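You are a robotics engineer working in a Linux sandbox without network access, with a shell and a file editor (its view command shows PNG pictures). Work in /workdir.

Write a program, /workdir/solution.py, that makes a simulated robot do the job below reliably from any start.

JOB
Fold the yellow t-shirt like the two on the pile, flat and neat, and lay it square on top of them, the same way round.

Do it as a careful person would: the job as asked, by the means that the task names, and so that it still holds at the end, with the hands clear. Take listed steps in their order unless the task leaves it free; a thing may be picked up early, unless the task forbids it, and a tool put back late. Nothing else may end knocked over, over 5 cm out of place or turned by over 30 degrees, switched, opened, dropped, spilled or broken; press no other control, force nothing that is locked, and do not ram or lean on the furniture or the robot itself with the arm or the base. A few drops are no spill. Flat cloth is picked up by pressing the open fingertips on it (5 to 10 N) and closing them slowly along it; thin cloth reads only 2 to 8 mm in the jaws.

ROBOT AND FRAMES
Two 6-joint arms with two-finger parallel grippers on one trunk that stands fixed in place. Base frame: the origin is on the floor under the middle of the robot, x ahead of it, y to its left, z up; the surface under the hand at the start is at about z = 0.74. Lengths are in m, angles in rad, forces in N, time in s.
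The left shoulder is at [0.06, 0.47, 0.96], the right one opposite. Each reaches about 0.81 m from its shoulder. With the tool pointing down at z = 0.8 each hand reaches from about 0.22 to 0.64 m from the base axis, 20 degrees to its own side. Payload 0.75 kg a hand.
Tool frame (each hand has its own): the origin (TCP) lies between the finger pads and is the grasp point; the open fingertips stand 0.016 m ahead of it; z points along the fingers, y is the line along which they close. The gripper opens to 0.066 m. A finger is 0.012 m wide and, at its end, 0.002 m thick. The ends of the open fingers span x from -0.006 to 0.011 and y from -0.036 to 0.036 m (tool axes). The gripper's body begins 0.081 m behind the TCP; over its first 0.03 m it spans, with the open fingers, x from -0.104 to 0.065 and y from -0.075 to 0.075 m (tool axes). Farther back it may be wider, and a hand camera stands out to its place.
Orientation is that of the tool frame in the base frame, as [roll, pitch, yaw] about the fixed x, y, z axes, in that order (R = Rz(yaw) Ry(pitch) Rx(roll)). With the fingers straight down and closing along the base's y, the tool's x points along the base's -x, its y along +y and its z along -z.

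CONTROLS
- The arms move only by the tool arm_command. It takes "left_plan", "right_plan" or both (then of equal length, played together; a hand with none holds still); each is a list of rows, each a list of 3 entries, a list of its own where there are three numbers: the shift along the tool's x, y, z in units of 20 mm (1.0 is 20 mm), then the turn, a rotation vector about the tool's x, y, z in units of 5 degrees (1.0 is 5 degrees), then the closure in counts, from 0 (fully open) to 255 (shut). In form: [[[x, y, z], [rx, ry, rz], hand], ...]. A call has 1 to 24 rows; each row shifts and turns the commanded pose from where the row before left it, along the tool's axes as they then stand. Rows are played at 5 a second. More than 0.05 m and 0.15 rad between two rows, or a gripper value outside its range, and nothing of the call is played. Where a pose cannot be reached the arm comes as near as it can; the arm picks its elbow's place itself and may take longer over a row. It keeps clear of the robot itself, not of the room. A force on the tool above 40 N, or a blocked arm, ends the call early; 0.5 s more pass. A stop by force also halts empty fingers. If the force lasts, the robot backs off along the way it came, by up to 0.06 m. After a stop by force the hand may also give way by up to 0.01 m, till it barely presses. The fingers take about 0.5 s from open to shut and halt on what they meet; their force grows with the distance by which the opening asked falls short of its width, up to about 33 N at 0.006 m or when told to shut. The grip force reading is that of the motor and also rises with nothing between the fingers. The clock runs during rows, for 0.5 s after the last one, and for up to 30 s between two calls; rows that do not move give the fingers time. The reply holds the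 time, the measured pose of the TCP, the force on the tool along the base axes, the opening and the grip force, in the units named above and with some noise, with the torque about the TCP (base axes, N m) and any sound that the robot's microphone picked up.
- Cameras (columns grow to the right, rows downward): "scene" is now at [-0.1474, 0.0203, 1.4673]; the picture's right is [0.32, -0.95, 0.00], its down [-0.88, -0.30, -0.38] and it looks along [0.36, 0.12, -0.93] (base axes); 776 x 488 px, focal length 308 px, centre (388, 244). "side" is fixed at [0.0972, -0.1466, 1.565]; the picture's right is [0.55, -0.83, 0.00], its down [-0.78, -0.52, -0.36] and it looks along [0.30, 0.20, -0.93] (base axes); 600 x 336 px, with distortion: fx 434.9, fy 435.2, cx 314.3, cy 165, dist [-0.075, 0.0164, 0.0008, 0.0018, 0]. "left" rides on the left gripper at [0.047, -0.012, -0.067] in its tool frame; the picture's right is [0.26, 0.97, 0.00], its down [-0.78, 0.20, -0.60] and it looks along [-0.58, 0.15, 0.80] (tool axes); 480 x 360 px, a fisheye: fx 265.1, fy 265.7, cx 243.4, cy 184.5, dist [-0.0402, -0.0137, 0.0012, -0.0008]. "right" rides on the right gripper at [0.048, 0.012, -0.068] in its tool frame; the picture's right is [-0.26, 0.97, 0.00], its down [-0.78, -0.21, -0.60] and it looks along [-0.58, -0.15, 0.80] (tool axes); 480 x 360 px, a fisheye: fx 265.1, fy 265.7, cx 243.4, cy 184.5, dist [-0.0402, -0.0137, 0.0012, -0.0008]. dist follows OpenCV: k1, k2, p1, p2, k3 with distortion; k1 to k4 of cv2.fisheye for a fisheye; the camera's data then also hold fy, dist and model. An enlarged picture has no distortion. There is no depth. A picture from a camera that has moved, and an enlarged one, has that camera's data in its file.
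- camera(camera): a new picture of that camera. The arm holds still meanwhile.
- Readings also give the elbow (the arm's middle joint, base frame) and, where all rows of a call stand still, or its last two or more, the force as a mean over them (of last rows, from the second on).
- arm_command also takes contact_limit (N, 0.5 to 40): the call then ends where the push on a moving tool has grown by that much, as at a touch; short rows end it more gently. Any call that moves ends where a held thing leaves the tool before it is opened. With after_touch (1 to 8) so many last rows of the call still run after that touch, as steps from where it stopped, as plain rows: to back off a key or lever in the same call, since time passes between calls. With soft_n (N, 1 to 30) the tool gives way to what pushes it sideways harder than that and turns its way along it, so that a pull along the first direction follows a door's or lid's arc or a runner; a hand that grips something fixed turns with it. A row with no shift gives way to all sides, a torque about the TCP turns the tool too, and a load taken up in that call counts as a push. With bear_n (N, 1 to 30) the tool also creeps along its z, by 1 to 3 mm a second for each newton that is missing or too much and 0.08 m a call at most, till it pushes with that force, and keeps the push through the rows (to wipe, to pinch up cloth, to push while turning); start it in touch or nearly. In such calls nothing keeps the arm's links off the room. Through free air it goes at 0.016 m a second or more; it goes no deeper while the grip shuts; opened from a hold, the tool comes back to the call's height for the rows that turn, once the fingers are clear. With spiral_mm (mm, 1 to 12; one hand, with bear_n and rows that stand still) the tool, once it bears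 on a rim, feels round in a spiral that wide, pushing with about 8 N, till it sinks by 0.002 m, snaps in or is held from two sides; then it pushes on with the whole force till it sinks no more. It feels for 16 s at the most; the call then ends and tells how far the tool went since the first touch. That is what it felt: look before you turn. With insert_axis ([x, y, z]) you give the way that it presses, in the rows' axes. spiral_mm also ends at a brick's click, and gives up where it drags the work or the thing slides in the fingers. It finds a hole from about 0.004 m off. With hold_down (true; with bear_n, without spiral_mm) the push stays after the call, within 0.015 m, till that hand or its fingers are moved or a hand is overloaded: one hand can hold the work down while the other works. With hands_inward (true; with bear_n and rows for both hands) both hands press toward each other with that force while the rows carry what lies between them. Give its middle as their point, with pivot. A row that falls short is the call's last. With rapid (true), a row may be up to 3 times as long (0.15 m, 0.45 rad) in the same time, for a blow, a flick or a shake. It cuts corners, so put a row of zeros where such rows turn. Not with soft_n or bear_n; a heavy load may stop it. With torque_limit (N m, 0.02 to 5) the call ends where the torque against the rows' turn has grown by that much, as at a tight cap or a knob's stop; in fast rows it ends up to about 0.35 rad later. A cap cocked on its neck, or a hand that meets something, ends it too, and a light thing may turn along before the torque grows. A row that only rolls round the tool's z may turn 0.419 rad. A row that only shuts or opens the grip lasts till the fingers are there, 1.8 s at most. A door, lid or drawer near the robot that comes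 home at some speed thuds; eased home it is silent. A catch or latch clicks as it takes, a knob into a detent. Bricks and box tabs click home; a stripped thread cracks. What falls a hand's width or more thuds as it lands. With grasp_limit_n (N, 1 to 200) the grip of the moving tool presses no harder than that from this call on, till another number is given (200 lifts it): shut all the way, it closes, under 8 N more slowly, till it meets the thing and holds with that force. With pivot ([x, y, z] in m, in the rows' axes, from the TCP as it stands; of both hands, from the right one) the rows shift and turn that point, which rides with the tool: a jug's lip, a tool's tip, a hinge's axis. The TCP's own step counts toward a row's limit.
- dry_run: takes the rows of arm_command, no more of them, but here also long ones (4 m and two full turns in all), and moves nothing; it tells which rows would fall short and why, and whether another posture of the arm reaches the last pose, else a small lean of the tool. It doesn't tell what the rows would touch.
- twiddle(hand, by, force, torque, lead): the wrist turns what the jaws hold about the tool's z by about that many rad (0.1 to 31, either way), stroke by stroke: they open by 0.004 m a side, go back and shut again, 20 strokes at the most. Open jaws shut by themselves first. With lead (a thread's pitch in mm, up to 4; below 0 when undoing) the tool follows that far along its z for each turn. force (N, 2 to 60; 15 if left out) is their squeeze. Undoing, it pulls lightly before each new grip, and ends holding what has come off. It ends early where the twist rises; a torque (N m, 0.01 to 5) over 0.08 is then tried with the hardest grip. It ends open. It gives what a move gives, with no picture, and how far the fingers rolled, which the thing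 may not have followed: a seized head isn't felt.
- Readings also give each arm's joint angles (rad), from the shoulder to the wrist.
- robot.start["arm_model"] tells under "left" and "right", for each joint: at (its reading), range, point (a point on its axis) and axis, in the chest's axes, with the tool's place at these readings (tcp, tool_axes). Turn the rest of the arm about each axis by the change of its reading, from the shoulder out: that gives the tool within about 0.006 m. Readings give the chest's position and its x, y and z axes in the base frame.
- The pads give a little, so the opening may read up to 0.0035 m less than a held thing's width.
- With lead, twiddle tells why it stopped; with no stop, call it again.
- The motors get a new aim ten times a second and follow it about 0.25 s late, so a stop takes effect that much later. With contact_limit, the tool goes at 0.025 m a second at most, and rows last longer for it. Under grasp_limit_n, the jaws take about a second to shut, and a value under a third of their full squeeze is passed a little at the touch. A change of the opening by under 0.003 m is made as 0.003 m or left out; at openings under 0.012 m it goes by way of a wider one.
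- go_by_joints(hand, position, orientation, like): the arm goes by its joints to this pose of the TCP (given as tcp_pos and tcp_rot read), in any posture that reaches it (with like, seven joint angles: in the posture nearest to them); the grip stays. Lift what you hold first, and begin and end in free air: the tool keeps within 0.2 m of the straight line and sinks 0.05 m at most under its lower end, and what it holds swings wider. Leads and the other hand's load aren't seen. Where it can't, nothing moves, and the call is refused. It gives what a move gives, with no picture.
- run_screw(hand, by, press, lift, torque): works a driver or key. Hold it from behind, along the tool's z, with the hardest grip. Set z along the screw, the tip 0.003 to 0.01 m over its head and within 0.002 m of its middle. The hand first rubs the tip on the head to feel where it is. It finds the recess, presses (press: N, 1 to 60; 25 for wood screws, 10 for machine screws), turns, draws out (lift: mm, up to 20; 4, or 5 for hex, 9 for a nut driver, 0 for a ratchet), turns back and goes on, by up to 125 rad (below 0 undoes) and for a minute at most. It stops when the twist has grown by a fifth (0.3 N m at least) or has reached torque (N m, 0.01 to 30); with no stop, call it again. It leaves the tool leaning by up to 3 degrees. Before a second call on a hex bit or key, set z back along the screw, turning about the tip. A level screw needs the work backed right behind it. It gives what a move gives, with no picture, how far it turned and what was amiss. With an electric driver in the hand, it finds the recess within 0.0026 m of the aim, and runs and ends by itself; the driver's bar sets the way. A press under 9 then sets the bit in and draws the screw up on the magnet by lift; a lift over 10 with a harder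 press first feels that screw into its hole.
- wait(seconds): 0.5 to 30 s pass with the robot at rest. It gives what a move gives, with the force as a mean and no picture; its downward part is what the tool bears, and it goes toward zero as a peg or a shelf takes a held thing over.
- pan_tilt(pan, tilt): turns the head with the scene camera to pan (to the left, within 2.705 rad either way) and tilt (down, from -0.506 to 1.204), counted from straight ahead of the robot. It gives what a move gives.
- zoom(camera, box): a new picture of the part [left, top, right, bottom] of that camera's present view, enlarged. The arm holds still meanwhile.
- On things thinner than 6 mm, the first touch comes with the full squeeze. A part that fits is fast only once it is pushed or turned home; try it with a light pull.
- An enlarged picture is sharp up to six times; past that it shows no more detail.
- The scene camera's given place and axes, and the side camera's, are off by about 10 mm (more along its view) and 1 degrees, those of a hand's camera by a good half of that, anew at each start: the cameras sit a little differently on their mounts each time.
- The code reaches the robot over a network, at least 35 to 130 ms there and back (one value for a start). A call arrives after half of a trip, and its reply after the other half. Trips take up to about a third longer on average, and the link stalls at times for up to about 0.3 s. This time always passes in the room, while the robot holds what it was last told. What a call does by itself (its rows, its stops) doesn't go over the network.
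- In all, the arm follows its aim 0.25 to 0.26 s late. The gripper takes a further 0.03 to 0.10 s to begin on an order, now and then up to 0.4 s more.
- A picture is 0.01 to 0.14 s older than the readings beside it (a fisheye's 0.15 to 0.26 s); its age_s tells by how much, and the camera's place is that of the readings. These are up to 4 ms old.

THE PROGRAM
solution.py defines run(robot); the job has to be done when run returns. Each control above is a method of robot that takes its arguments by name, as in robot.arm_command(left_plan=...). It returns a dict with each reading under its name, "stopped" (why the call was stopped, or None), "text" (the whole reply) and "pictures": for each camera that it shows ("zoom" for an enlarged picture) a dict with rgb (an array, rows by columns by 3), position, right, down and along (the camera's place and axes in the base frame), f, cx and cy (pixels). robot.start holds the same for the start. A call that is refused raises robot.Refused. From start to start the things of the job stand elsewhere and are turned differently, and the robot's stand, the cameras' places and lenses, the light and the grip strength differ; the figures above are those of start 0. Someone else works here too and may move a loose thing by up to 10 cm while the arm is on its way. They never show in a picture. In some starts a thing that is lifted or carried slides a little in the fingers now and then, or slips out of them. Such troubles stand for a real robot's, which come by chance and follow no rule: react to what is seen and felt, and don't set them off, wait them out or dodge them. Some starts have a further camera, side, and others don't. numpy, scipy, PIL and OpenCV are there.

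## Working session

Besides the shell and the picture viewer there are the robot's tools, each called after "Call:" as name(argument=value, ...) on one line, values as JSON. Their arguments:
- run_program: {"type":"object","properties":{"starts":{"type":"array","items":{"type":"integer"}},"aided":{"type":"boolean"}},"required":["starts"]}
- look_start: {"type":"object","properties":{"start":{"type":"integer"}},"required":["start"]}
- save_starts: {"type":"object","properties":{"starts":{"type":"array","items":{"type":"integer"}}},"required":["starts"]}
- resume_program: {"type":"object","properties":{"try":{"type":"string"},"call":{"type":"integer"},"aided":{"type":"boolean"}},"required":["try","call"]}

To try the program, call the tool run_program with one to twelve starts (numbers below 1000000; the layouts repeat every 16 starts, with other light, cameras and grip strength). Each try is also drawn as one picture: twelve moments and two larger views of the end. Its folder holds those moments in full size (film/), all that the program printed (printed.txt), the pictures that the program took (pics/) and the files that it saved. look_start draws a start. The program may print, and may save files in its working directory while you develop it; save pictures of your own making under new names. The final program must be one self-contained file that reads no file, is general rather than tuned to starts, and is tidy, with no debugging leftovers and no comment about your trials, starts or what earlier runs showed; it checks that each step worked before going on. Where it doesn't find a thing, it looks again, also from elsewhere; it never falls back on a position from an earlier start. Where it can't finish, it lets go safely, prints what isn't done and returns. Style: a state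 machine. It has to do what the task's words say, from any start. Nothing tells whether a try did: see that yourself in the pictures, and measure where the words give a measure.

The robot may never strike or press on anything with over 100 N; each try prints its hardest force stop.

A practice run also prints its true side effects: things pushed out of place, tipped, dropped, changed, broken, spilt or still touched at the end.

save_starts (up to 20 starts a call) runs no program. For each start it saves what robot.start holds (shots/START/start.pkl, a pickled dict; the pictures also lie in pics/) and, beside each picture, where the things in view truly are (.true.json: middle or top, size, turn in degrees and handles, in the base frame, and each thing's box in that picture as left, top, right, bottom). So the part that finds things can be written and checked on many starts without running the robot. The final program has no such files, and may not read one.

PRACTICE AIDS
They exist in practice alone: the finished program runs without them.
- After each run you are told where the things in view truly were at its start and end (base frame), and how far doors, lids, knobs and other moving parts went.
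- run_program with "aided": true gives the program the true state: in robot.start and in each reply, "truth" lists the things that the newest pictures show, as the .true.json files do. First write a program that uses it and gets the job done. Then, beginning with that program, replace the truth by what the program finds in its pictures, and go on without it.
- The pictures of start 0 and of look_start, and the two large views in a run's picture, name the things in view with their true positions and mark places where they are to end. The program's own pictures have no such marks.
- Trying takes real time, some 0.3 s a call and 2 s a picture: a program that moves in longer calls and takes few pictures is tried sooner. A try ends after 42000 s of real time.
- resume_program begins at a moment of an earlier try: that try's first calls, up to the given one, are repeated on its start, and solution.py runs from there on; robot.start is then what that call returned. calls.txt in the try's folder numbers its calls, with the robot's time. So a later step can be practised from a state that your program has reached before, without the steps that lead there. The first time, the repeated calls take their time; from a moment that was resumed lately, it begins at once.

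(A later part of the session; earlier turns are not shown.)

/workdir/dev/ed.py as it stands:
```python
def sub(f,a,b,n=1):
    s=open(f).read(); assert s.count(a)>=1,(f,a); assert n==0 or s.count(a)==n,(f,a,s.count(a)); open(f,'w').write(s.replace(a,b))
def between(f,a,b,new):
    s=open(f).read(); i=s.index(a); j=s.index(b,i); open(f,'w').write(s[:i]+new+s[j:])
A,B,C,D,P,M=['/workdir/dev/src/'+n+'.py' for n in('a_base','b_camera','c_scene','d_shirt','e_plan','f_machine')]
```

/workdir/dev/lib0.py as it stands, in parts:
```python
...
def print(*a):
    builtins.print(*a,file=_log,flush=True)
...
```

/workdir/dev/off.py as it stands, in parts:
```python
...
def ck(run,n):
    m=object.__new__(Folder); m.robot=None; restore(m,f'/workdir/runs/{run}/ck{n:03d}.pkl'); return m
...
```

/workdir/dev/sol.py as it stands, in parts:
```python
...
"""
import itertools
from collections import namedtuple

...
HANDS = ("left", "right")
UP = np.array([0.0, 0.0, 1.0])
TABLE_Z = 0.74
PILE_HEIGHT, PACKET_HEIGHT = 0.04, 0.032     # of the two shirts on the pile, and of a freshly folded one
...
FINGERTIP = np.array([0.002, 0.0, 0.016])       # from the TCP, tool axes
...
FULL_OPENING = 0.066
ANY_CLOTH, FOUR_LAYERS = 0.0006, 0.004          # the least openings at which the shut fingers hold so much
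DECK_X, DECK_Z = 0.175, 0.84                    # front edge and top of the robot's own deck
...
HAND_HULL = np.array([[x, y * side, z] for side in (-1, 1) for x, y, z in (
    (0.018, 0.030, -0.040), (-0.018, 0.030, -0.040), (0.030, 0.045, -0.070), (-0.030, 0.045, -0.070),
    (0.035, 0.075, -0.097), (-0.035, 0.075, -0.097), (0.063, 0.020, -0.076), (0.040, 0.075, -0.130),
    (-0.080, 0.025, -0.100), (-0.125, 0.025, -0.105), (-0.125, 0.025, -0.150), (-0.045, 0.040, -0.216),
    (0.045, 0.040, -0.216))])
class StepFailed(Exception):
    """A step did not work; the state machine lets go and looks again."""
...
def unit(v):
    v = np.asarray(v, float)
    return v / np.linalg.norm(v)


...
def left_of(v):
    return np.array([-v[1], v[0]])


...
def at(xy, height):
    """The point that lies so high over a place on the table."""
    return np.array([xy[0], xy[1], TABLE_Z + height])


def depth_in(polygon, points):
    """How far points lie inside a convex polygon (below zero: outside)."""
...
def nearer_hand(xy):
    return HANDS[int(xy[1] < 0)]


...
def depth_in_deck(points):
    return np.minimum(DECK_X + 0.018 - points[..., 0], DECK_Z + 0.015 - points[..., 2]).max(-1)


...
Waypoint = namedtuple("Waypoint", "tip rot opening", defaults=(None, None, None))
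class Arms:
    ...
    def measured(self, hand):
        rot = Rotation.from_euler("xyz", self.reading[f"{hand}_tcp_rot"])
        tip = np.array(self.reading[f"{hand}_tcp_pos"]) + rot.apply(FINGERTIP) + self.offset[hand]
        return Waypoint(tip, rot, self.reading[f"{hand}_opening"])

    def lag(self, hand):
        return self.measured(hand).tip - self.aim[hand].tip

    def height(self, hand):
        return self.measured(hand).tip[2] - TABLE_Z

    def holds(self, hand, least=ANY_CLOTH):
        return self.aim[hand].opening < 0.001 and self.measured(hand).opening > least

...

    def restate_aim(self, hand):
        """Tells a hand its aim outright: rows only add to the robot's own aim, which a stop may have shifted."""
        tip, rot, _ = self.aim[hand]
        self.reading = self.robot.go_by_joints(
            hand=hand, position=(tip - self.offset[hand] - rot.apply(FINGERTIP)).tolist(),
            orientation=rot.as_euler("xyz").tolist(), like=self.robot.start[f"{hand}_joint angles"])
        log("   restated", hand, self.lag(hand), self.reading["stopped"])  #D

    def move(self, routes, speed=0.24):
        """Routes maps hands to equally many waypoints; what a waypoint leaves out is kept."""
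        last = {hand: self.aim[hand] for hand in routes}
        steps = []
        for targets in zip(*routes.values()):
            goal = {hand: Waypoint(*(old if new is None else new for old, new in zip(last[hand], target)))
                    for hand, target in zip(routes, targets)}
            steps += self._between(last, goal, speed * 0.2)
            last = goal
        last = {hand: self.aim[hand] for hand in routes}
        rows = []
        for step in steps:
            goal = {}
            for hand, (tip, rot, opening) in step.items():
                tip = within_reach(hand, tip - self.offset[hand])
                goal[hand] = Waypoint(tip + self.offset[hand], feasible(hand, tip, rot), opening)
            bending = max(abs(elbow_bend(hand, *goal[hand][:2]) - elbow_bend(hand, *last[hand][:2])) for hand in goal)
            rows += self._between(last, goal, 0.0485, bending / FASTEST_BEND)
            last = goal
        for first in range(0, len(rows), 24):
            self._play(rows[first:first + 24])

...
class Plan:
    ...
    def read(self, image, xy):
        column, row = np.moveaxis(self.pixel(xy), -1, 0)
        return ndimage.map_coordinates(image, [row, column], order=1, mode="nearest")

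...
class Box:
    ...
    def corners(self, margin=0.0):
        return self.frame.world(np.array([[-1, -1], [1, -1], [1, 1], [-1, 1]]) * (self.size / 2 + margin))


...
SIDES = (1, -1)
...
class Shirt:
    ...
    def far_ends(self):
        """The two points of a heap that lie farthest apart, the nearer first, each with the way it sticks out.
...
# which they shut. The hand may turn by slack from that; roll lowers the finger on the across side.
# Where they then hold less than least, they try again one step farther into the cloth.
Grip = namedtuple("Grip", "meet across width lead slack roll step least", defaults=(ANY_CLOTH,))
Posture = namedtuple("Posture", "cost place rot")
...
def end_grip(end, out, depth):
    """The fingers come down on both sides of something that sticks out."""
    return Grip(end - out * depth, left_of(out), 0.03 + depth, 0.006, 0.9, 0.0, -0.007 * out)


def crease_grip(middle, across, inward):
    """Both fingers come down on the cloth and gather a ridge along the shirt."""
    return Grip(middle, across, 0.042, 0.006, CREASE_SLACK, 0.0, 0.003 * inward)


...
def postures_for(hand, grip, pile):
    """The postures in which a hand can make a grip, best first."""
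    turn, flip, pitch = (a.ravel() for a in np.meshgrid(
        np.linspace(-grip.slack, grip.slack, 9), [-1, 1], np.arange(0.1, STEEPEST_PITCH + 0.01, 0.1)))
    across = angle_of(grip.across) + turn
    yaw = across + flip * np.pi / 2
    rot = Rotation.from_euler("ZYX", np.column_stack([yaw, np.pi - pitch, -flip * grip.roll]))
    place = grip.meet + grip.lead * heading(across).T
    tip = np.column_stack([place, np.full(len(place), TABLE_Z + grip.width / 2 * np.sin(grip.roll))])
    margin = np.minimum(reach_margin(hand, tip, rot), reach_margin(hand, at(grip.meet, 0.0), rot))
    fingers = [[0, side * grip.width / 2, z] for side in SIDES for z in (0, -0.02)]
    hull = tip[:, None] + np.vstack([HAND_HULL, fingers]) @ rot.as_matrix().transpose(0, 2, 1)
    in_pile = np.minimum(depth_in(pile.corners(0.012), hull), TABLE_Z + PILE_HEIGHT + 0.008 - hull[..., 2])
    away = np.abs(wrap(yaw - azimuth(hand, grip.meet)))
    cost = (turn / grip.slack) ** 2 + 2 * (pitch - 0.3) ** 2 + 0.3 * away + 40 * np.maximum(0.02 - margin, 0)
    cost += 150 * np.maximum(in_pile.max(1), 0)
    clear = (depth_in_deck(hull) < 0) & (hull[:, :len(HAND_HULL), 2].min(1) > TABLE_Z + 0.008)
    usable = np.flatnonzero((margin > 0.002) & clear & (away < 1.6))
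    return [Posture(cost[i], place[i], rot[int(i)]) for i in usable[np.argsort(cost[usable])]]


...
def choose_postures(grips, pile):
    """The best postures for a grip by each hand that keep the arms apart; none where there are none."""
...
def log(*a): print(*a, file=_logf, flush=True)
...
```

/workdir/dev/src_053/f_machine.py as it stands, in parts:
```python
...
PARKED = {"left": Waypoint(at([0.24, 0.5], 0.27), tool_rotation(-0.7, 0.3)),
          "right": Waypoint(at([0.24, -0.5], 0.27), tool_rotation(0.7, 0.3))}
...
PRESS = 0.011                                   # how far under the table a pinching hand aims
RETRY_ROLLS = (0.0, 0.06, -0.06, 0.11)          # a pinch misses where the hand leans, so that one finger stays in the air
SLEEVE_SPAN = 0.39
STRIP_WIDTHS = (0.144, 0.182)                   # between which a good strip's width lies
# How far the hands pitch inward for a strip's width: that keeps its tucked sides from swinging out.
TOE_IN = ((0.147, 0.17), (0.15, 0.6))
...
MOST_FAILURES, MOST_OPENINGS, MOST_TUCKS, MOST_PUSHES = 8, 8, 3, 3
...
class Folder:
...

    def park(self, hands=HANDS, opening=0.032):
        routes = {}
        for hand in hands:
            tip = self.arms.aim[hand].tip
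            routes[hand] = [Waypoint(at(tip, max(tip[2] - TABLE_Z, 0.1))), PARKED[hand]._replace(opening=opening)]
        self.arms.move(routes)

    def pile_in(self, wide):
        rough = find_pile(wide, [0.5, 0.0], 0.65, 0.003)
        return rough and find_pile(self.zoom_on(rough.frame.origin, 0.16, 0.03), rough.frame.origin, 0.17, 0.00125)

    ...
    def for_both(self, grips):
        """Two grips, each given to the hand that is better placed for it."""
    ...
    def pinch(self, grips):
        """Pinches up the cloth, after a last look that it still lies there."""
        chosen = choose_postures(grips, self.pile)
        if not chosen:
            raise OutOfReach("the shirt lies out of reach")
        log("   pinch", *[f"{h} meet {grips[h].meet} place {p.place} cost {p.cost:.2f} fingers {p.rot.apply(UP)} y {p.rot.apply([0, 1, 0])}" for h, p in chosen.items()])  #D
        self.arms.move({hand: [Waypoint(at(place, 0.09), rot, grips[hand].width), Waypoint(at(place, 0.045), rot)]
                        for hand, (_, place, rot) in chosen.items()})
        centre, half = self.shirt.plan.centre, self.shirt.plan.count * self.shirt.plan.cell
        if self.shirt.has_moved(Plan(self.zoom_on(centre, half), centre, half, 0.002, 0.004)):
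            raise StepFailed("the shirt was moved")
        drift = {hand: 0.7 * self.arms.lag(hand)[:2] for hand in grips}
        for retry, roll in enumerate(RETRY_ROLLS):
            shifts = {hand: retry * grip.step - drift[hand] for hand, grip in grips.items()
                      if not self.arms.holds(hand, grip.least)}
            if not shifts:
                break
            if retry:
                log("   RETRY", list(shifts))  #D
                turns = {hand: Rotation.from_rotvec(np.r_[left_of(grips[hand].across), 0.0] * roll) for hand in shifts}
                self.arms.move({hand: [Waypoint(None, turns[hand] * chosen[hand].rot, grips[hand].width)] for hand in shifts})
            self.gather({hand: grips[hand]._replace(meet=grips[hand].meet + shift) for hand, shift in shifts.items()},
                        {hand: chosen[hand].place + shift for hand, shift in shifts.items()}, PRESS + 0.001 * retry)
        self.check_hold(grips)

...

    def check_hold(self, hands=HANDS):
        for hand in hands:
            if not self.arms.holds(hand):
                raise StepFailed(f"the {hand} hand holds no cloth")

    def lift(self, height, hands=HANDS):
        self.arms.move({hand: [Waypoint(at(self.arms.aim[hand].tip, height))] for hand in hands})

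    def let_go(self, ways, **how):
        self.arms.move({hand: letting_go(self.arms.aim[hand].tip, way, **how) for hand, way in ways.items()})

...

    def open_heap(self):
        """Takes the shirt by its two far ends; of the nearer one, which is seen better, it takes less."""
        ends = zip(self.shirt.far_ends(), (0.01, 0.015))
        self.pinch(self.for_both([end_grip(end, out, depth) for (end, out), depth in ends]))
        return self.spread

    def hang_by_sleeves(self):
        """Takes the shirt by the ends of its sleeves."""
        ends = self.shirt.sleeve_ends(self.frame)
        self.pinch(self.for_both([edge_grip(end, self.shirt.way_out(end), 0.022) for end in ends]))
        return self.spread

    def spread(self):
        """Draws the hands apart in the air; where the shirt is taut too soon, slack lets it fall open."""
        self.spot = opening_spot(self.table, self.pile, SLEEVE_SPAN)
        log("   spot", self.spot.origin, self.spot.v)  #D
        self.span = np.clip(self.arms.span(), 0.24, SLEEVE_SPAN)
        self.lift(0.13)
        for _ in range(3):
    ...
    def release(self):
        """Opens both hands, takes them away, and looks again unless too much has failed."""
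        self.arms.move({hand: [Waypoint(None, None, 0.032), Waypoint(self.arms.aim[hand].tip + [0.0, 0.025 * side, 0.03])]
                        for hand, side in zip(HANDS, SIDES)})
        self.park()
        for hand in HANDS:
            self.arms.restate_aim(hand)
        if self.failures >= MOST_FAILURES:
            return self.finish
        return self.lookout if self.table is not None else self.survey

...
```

```bash
cd /workdir/dev; python3 - <<'E'
from ed import *
# grips: preferred pitch, hard clearance from the pile
sub(P,'''# Where they then hold less than least, they try again one step farther into the cloth.
Grip = namedtuple("Grip", "meet across width lead slack roll step least", defaults=(ANY_CLOTH,))''',
'''# Where they then hold less than least, they try again one step farther into the cloth.
Grip = namedtuple("Grip", "meet across width lead slack roll step least pitch", defaults=(ANY_CLOTH, 0.3))''')
sub(P,'''    """The fingers come down on both sides of something that sticks out."""
    return Grip(end - out * depth, left_of(out), 0.03 + depth, 0.006, 0.9, 0.0, -0.007 * out)''',
'''    """The fingers come down on both sides of something that sticks out, leaning away from the folds behind it."""
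    return Grip(end - out * depth, left_of(out), 0.03 + depth, 0.006, 0.9, 0.0, -0.007 * out, pitch=0.65)''')
sub(P,"CREASE_SLACK, 0.0, 0.003 * inward)","CREASE_SLACK, 0.0, 0.002 * inward, TWO_LAYERS)")
sub(A,"ANY_CLOTH, FOUR_LAYERS = 0.0006, 0.004          # the least openings at which the shut fingers hold so much",
      "ANY_CLOTH, TWO_LAYERS, FOUR_LAYERS = 0.0006, 0.0025, 0.004  # the least openings at which shut fingers hold so much")
sub(P,"2 * (pitch - 0.3) ** 2","2 * (pitch - grip.pitch) ** 2")
sub(P,'''    cost += 150 * np.maximum(in_pile.max(1), 0)
    clear = (depth_in_deck(hull) < 0) &''','''    cost += 150 * np.maximum(in_pile.max(1), 0)
    clear = (in_pile.max(1) < 0.004) & (depth_in_deck(hull) < 0)
    clear &=''')
sub(P,"clear &= (hull[:, :len(HAND_HULL), 2].min(1) > TABLE_Z + 0.008)","clear &= hull[:, :len(HAND_HULL), 2].min(1) > TABLE_Z + 0.008")
sub(P,"in_pile = np.minimum(depth_in(pile.corners(0.012), hull), TABLE_Z + PILE_HEIGHT + 0.008 - hull[..., 2])","in_pile = np.minimum(depth_in(pile.corners(0.018), hull), TABLE_Z + PILE_HEIGHT + 0.012 - hull[..., 2])")
# going by joints
between(A,"    def restate_aim(self, hand):","    def move(self, routes",'''    def is_twisted(self, hand):
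        """Whether the forearm has rolled far round, as it does where the wrist passes through straight."""
        return abs(self.reading[f"{hand}_joint angles"][4]) > 1.3

    def go_by_joints(self, hand, goal):
        """Takes an empty hand to a waypoint in the arm's usual posture, whatever a stop has made of its aim."""
        self.reading = self.robot.go_by_joints(
            hand=hand, position=(goal.tip - self.offset[hand] - goal.rot.apply(FINGERTIP)).tolist(),
            orientation=goal.rot.as_euler("xyz").tolist(), like=self.robot.start[f"{hand}_joint angles"])
        self.aim[hand] = goal._replace(opening=self.aim[hand].opening)
        log("   by joints", hand, self.lag(hand), self.reading["stopped"], self.reading[f"{hand}_joint angles"])  #D

''')
between(M,"    def park(self","    def pile_in(",'''    def park(self, hands=HANDS, opening=0.032):
        tips = {hand: self.arms.aim[hand].tip for hand in hands}
        for hand in filter(self.arms.is_twisted, hands):
            self.lift(max(tips[hand][2] - TABLE_Z, 0.17), [hand])
            self.arms.go_by_joints(hand, PARKED[hand])
            tips[hand] = PARKED[hand].tip
        self.arms.move({hand: [Waypoint(at(tip, max(tip[2] - TABLE_Z, 0.1))), PARKED[hand]._replace(opening=opening)]
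                        for hand, tip in tips.items()})

''')
between(M,"        self.arms.move({hand: [Waypoint(None, None, 0.032), Waypoint(self.arms.aim[hand].tip + [0.0","        if self.failures >= MOST_FAILURES:",'''        for hand, side in zip(HANDS, SIDES):
            tip = self.arms.aim[hand].tip + [0.0, 0.025 * side, 0.03]
            with contextlib.suppress(StepFailed):
                self.arms.move({hand: [Waypoint(None, None, 0.032), Waypoint(tip), Waypoint(at(tip, max(tip[2] - TABLE_Z, 0.15)))]})
        for hand in HANDS:
            self.arms.go_by_joints(hand, PARKED[hand])
''')
sub(A,"import itertools\n","import contextlib\nimport itertools\n")
# heap beside the pile
between(M,"    def open_heap(self):","    def hang_by_sleeves",'''    def open_heap(self):
        """Takes the shirt by its two far ends; of the nearer one, which is seen better, it takes less."""
        ends = self.shirt.far_ends()
        if depth_in(self.pile.corners(PILE_ROOM), [end for end, _ in ends]).max() > 0:
            return self.draw_off_pile
        self.pinch(self.for_both([end_grip(end, out, depth) for (end, out), depth in zip(ends, (0.01, 0.015))]))
        return self.spread

    def draw_off_pile(self):
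        """Drags a heap by its free end until the fingers have room between its other end and the pile."""
        end, out = max(self.shirt.far_ends(), key=lambda item: np.linalg.norm(item[0] - self.pile.frame.origin))
        hand, way = nearer_hand(end), unit(end - self.pile.frame.origin)
        self.pinch({hand: end_grip(end, out, 0.01)})
        self.arms.move({hand: [Waypoint(at(end + 0.08 * way, 0.02))]}, 0.12)
        self.let_go({hand: way})
        return self.assess

''')
sub(M,"SLEEVE_SPAN = 0.39\n","SLEEVE_SPAN = 0.39\nPILE_ROOM = 0.025                               # that the fingers need beside the pile\n")
# pinch with undo
between(M,"        for retry, roll in enumerate(RETRY_ROLLS):","    def check_hold(",'''        strokes = {}
        for retry, roll in enumerate(RETRY_ROLLS):
            shifts = {hand: retry * grip.step - drift[hand] for hand, grip in grips.items()
                      if not self.arms.holds(hand, grip.least)}
            if not shifts:
                break
            if retry:
                log("   RETRY", list(shifts))  #D
                turns = {hand: Rotation.from_rotvec(np.r_[left_of(grips[hand].across), 0.0] * roll) for hand in shifts}
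                self.press({hand: strokes[hand][::-1] for hand in shifts}, 0.016)
                self.arms.move({hand: [Waypoint(None, turns[hand] * chosen[hand].rot, grips[hand].width)] for hand in shifts})
            self.arms.move({hand: [Waypoint(at(chosen[hand].place + shift, grips[hand].width / 2 * np.sin(grips[hand].roll) + rise))
                                   for rise in (0.016, 0.005, -0.002)] for hand, shift in shifts.items()})
            log("   roll", *[f"{h} {np.degrees(self.arms.measured(h).rot.apply([0, 1, 0])[2] * np.sign(self.arms.measured(h).rot.apply([0, 1, 0])[:2] @ grips[h].across)):.1f} T{self.arms.reading[h + '_ft_torque']}" for h in shifts])  #D
            strokes = {hand: self.shutting(hand, grips[hand].meet + shift, grips[hand].roll) for hand, shift in shifts.items()}
            self.press(strokes, 0.03)
        self.check_hold(grips)

    def shutting(self, hand, meet, roll):
        """Waypoints on the level at which the open fingertips touch, that shut them along the table toward meet."""
        start, _, opening = self.arms.aim[hand]
        sinking = opening / 2 * np.sin(roll) - 0.003
        return [Waypoint(at(start[:2] + (meet - start[:2]) * share, self.arms.height(hand) - sinking * share),
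                         None, opening * (1 - share)) for share in (0.0, 0.0, 0.0, 0.2, 0.4, 0.6, 0.8, 1.0)]

    def press(self, strokes, height):
        """Plays strokes with the fingertips pressed down, more lightly where the force gets too high, and rises."""
        for share in (1.0, 0.7, 0.3):
            with contextlib.suppress(StepFailed):
                return self.arms.move({hand: [point._replace(tip=point.tip - share * PRESS * UP) for point in stroke]
                                       + [Waypoint(at(stroke[-1].tip, height))] for hand, stroke in strokes.items()})
        raise StepFailed("the fingers could not be pressed on the cloth")

''')
E
sed -n '/def pinch(self/,/def check_hold/p' src/f_machine.py; python3 build.py lib x_par.py; python3 - <<'E'
import sys; sys.path.insert(0,'/workdir/dev')
from off import *
for r in ('054','042','039'):
  for d in sorted(glob.glob(f'/workdir/runs/{r}_*')):
    L=open(d+'/log.txt').read(); n=int(re.search(r'STATE open_heap call=(\d+)',L).group(1)); m=ck(d.split('/')[-1],n); s=int(d.split('start')[-1])
    e=m.shirt.far_ends(); gap=-depth_in(m.pile.corners(),[x for x,_ in e]).max()
    try:
        g=m.for_both([end_grip(end,out,dp) for (end,out),dp in zip(e,(.01,.015))]); c=choose_postures(g,m.pile); t=' '.join(f"{h[0]} {p.cost:.2f} pitch {np.arccos(-p.rot.apply(UP)[2]):.1f} out.f {unit(p.rot.apply(UP)[:2])@unit(-g[h].step):.2f}" for h,p in c.items())
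    except StepFailed as x: t=str(x)
    print(f'L{s%16:02d}',s,f'gap {gap:.3f}',t)
E
```

```text
    def pinch(self, grips):
        """Pinches up the cloth, after a last look that it still lies there."""
        chosen = choose_postures(grips, self.pile)
        if not chosen:
            raise OutOfReach("the shirt lies out of reach")
        log("   pinch", *[f"{h} meet {grips[h].meet} place {p.place} cost {p.cost:.2f} fingers {p.rot.apply(UP)} y {p.rot.apply([0, 1, 0])}" for h, p in chosen.items()])  #D
        self.arms.move({hand: [Waypoint(at(place, 0.09), rot, grips[hand].width), Waypoint(at(place, 0.045), rot)]
                        for hand, (_, place, rot) in chosen.items()})
        centre, half = self.shirt.plan.centre, self.shirt.plan.count * self.shirt.plan.cell
        if self.shirt.has_moved(Plan(self.zoom_on(centre, half), centre, half, 0.002, 0.004)):
            raise StepFailed("the shirt was moved")
        drift = {hand: 0.7 * self.arms.lag(hand)[:2] for hand in grips}
        strokes = {}
        for retry, roll in enumerate(RETRY_ROLLS):
            shifts = {hand: retry * grip.step - drift[hand] for hand, grip in grips.items()
                      if not self.arms.holds(hand, grip.least)}
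            if not shifts:
                break
            if retry:
                log("   RETRY", list(shifts))  #D
                turns = {hand: Rotation.from_rotvec(np.r_[left_of(grips[hand].across), 0.0] * roll) for hand in shifts}
                self.press({hand: strokes[hand][::-1] for hand in shifts}, 0.016)
                self.arms.move({hand: [Waypoint(None, turns[hand] * chosen[hand].rot, grips[hand].width)] for hand in shifts})
            self.arms.move({hand: [Waypoint(at(chosen[hand].place + shift, grips[hand].width / 2 * np.sin(grips[hand].roll) + rise))
                                   for rise in (0.016, 0.005, -0.002)] for hand, shift in shifts.items()})
            log("   roll", *[f"{h} {np.degrees(self.arms.measured(h).rot.apply([0, 1, 0])[2] * np.sign(self.arms.measured(h).rot.apply([0, 1, 0])[:2] @ grips[h].across)):.1f} T{self.arms.reading[h + '_ft_torque']}" for h in shifts])  #D
            strokes = {hand: self.shutting(hand, grips[hand].meet + shift, grips[hand].roll) for hand, shift in shifts.items()}
            self.press(strokes, 0.03)
        self.check_hold(grips)

    def shutting(self, hand, meet, roll):
        """Waypoints on the level at which the open fingertips touch, that shut them along the table toward meet."""
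        start, _, opening = self.arms.aim[hand]
        sinking = opening / 2 * np.sin(roll) - 0.003
        return [Waypoint(at(start[:2] + (meet - start[:2]) * share, self.arms.height(hand) - sinking * share),
                         None, opening * (1 - share)) for share in (0.0, 0.0, 0.0, 0.2, 0.4, 0.6, 0.8, 1.0)]

    def press(self, strokes, height):
        """Plays strokes with the fingertips pressed down, more lightly where the force gets too high, and rises."""
        for share in (1.0, 0.7, 0.3):
            with contextlib.suppress(StepFailed):
                return self.arms.move({hand: [point._replace(tip=point.tip - share * PRESS * UP) for point in stroke]
                                       + [Waypoint(at(stroke[-1].tip, height))] for hand, stroke in strokes.items()})
        raise StepFailed("the fingers could not be pressed on the cloth")

    def check_hold(self, hands=HANDS):
L12 140 gap 0.096 l 0.28 pitch 0.6 out.f -0.97 r 0.32 pitch 0.4 out.f -0.97
L13 141 gap 0.082 l 0.19 pitch 0.6 out.f -0.97 r 0.46 pitch 0.3 out.f -0.97
L14 142 gap -0.001 the shirt lies out of reach
L15 143 gap 0.037 l 0.32 pitch 0.6 out.f -0.97 r 0.52 pitch 0.3 out.f -0.97
L00 144 gap 0.017 l 0.10 pitch 0.7 out.f -0.97 r 1.40 pitch 0.6 out.f 0.78
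L01 145 gap 0.090 l 0.28 pitch 0.6 out.f -0.97 r 0.41 pitch 0.5 out.f -0.90
L02 146 gap 0.101 l 0.30 pitch 0.6 out.f -0.97 r 0.43 pitch 0.7 out.f -0.90
L03 147 gap 0.098 l 0.19 pitch 0.6 out.f -0.97 r 0.29 pitch 0.5 out.f -0.97
L04 148 gap 0.053 l 0.22 pitch 0.6 out.f -0.97 r 0.49 pitch 0.3 out.f -0.97
L05 149 gap 0.123 l 0.06 pitch 0.7 out.f -1.00 r 0.38 pitch 0.7 out.f -0.97
L06 150 gap 0.132 l 0.05 pitch 0.7 out.f -1.00 r 0.72 pitch 0.7 out.f -0.78
L07 151 gap 0.098 l 0.08 pitch 0.6 out.f -0.97 r 0.39 pitch 0.5 out.f -0.97
L11 123 gap 0.103 l 0.31 pitch 0.6 out.f -0.97 r 0.17 pitch 0.6 out.f -0.97
L12 124 gap 0.094 l 0.29 pitch 0.6 out.f -0.97 r 0.32 pitch 0.6 out.f -0.90
L13 125 gap 0.081 l 0.19 pitch 0.6 out.f -0.97 r 0.46 pitch 0.3 out.f -0.97
L14 126 gap -0.003 the shirt lies out of reach
L15 127 gap 0.037 l 0.31 pitch 0.6 out.f -0.97 r 0.53 pitch 0.3 out.f -0.97
L00 128 gap 0.017 l 0.09 pitch 0.7 out.f -0.97 r 0.73 pitch 0.6 out.f 0.90
L01 129 gap 0.087 l 0.28 pitch 0.6 out.f -0.97 r 0.33 pitch 0.6 out.f -0.90
L02 130 gap 0.100 l 0.30 pitch 0.6 out.f -0.97 r 0.41 pitch 0.7 out.f -0.90
L03 131 gap 0.099 l 0.18 pitch 0.6 out.f -0.97 r 0.26 pitch 0.5 out.f -0.97
L06 134 gap 0.133 l 0.07 pitch 0.6 out.f -0.97 r 0.72 pitch 0.7 out.f -0.78
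L07 135 gap 0.098 l 0.06 pitch 0.6 out.f -1.00 r 0.39 pitch 0.5 out.f -0.97
L08 136 gap 0.096 l 0.24 pitch 0.7 out.f -0.97 r 0.47 pitch 0.6 out.f -0.97
L15 111 gap 0.037 l 0.31 pitch 0.6 out.f -0.97 r 0.54 pitch 0.3 out.f -0.97
L00 112 gap 0.016 l 0.10 pitch 0.7 out.f -0.97 r 0.73 pitch 0.6 out.f 0.90
L01 113 gap 0.090 l 0.28 pitch 0.7 out.f -0.97 r 0.33 pitch 0.6 out.f -0.90
L02 114 gap 0.102 l 0.30 pitch 0.6 out.f -0.97 r 0.36 pitch 0.6 out.f -0.90
L03 115 gap 0.098 l 0.18 pitch 0.6 out.f -0.97 r 0.25 pitch 0.5 out.f -0.97
L04 116 gap 0.052 l 0.22 pitch 0.6 out.f -0.97 r 0.47 pitch 0.3 out.f -0.97
L05 117 gap 0.126 l 0.08 pitch 0.6 out.f -0.97 r 0.35 pitch 0.6 out.f -0.97
L06 118 gap 0.132 l 0.07 pitch 0.6 out.f -0.97 r 0.72 pitch 0.7 out.f -0.78
L07 119 gap 0.098 l 0.09 pitch 0.6 out.f -0.97 r 0.37 pitch 0.5 out.f -0.97
L08 120 gap 0.096 l 0.26 pitch 0.7 out.f -0.97 r 0.34 pitch 0.5 out.f -0.97
L09 121 gap 0.026 l 0.09 pitch 0.6 out.f -0.97 r 0.56 pitch 0.3 out.f -0.97
L10 122 gap 0.105 l 0.17 pitch 0.6 out.f -0.97 r 0.35 pitch 0.6 out.f -0.97
```

```bash
cd /workdir; wc -l dev/src/*; ls runs | tail -20
```

```text
  343 dev/src/a_base.py
  107 dev/src/b_camera.py
  121 dev/src/c_scene.py
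  179 dev/src/d_shirt.py
  232 dev/src/e_plan.py
  622 dev/src/f_machine.py
   89 dev/src/z_debug.py
 1693 total
053_start145
053_start146
053_start147
053_start148
053_start149
053_start150
053_start151
054_start140
054_start141
054_start142
054_start143
054_start144
054_start145
054_start146
054_start147
054_start148
054_start149
054_start150
054_start151
055_start144
```

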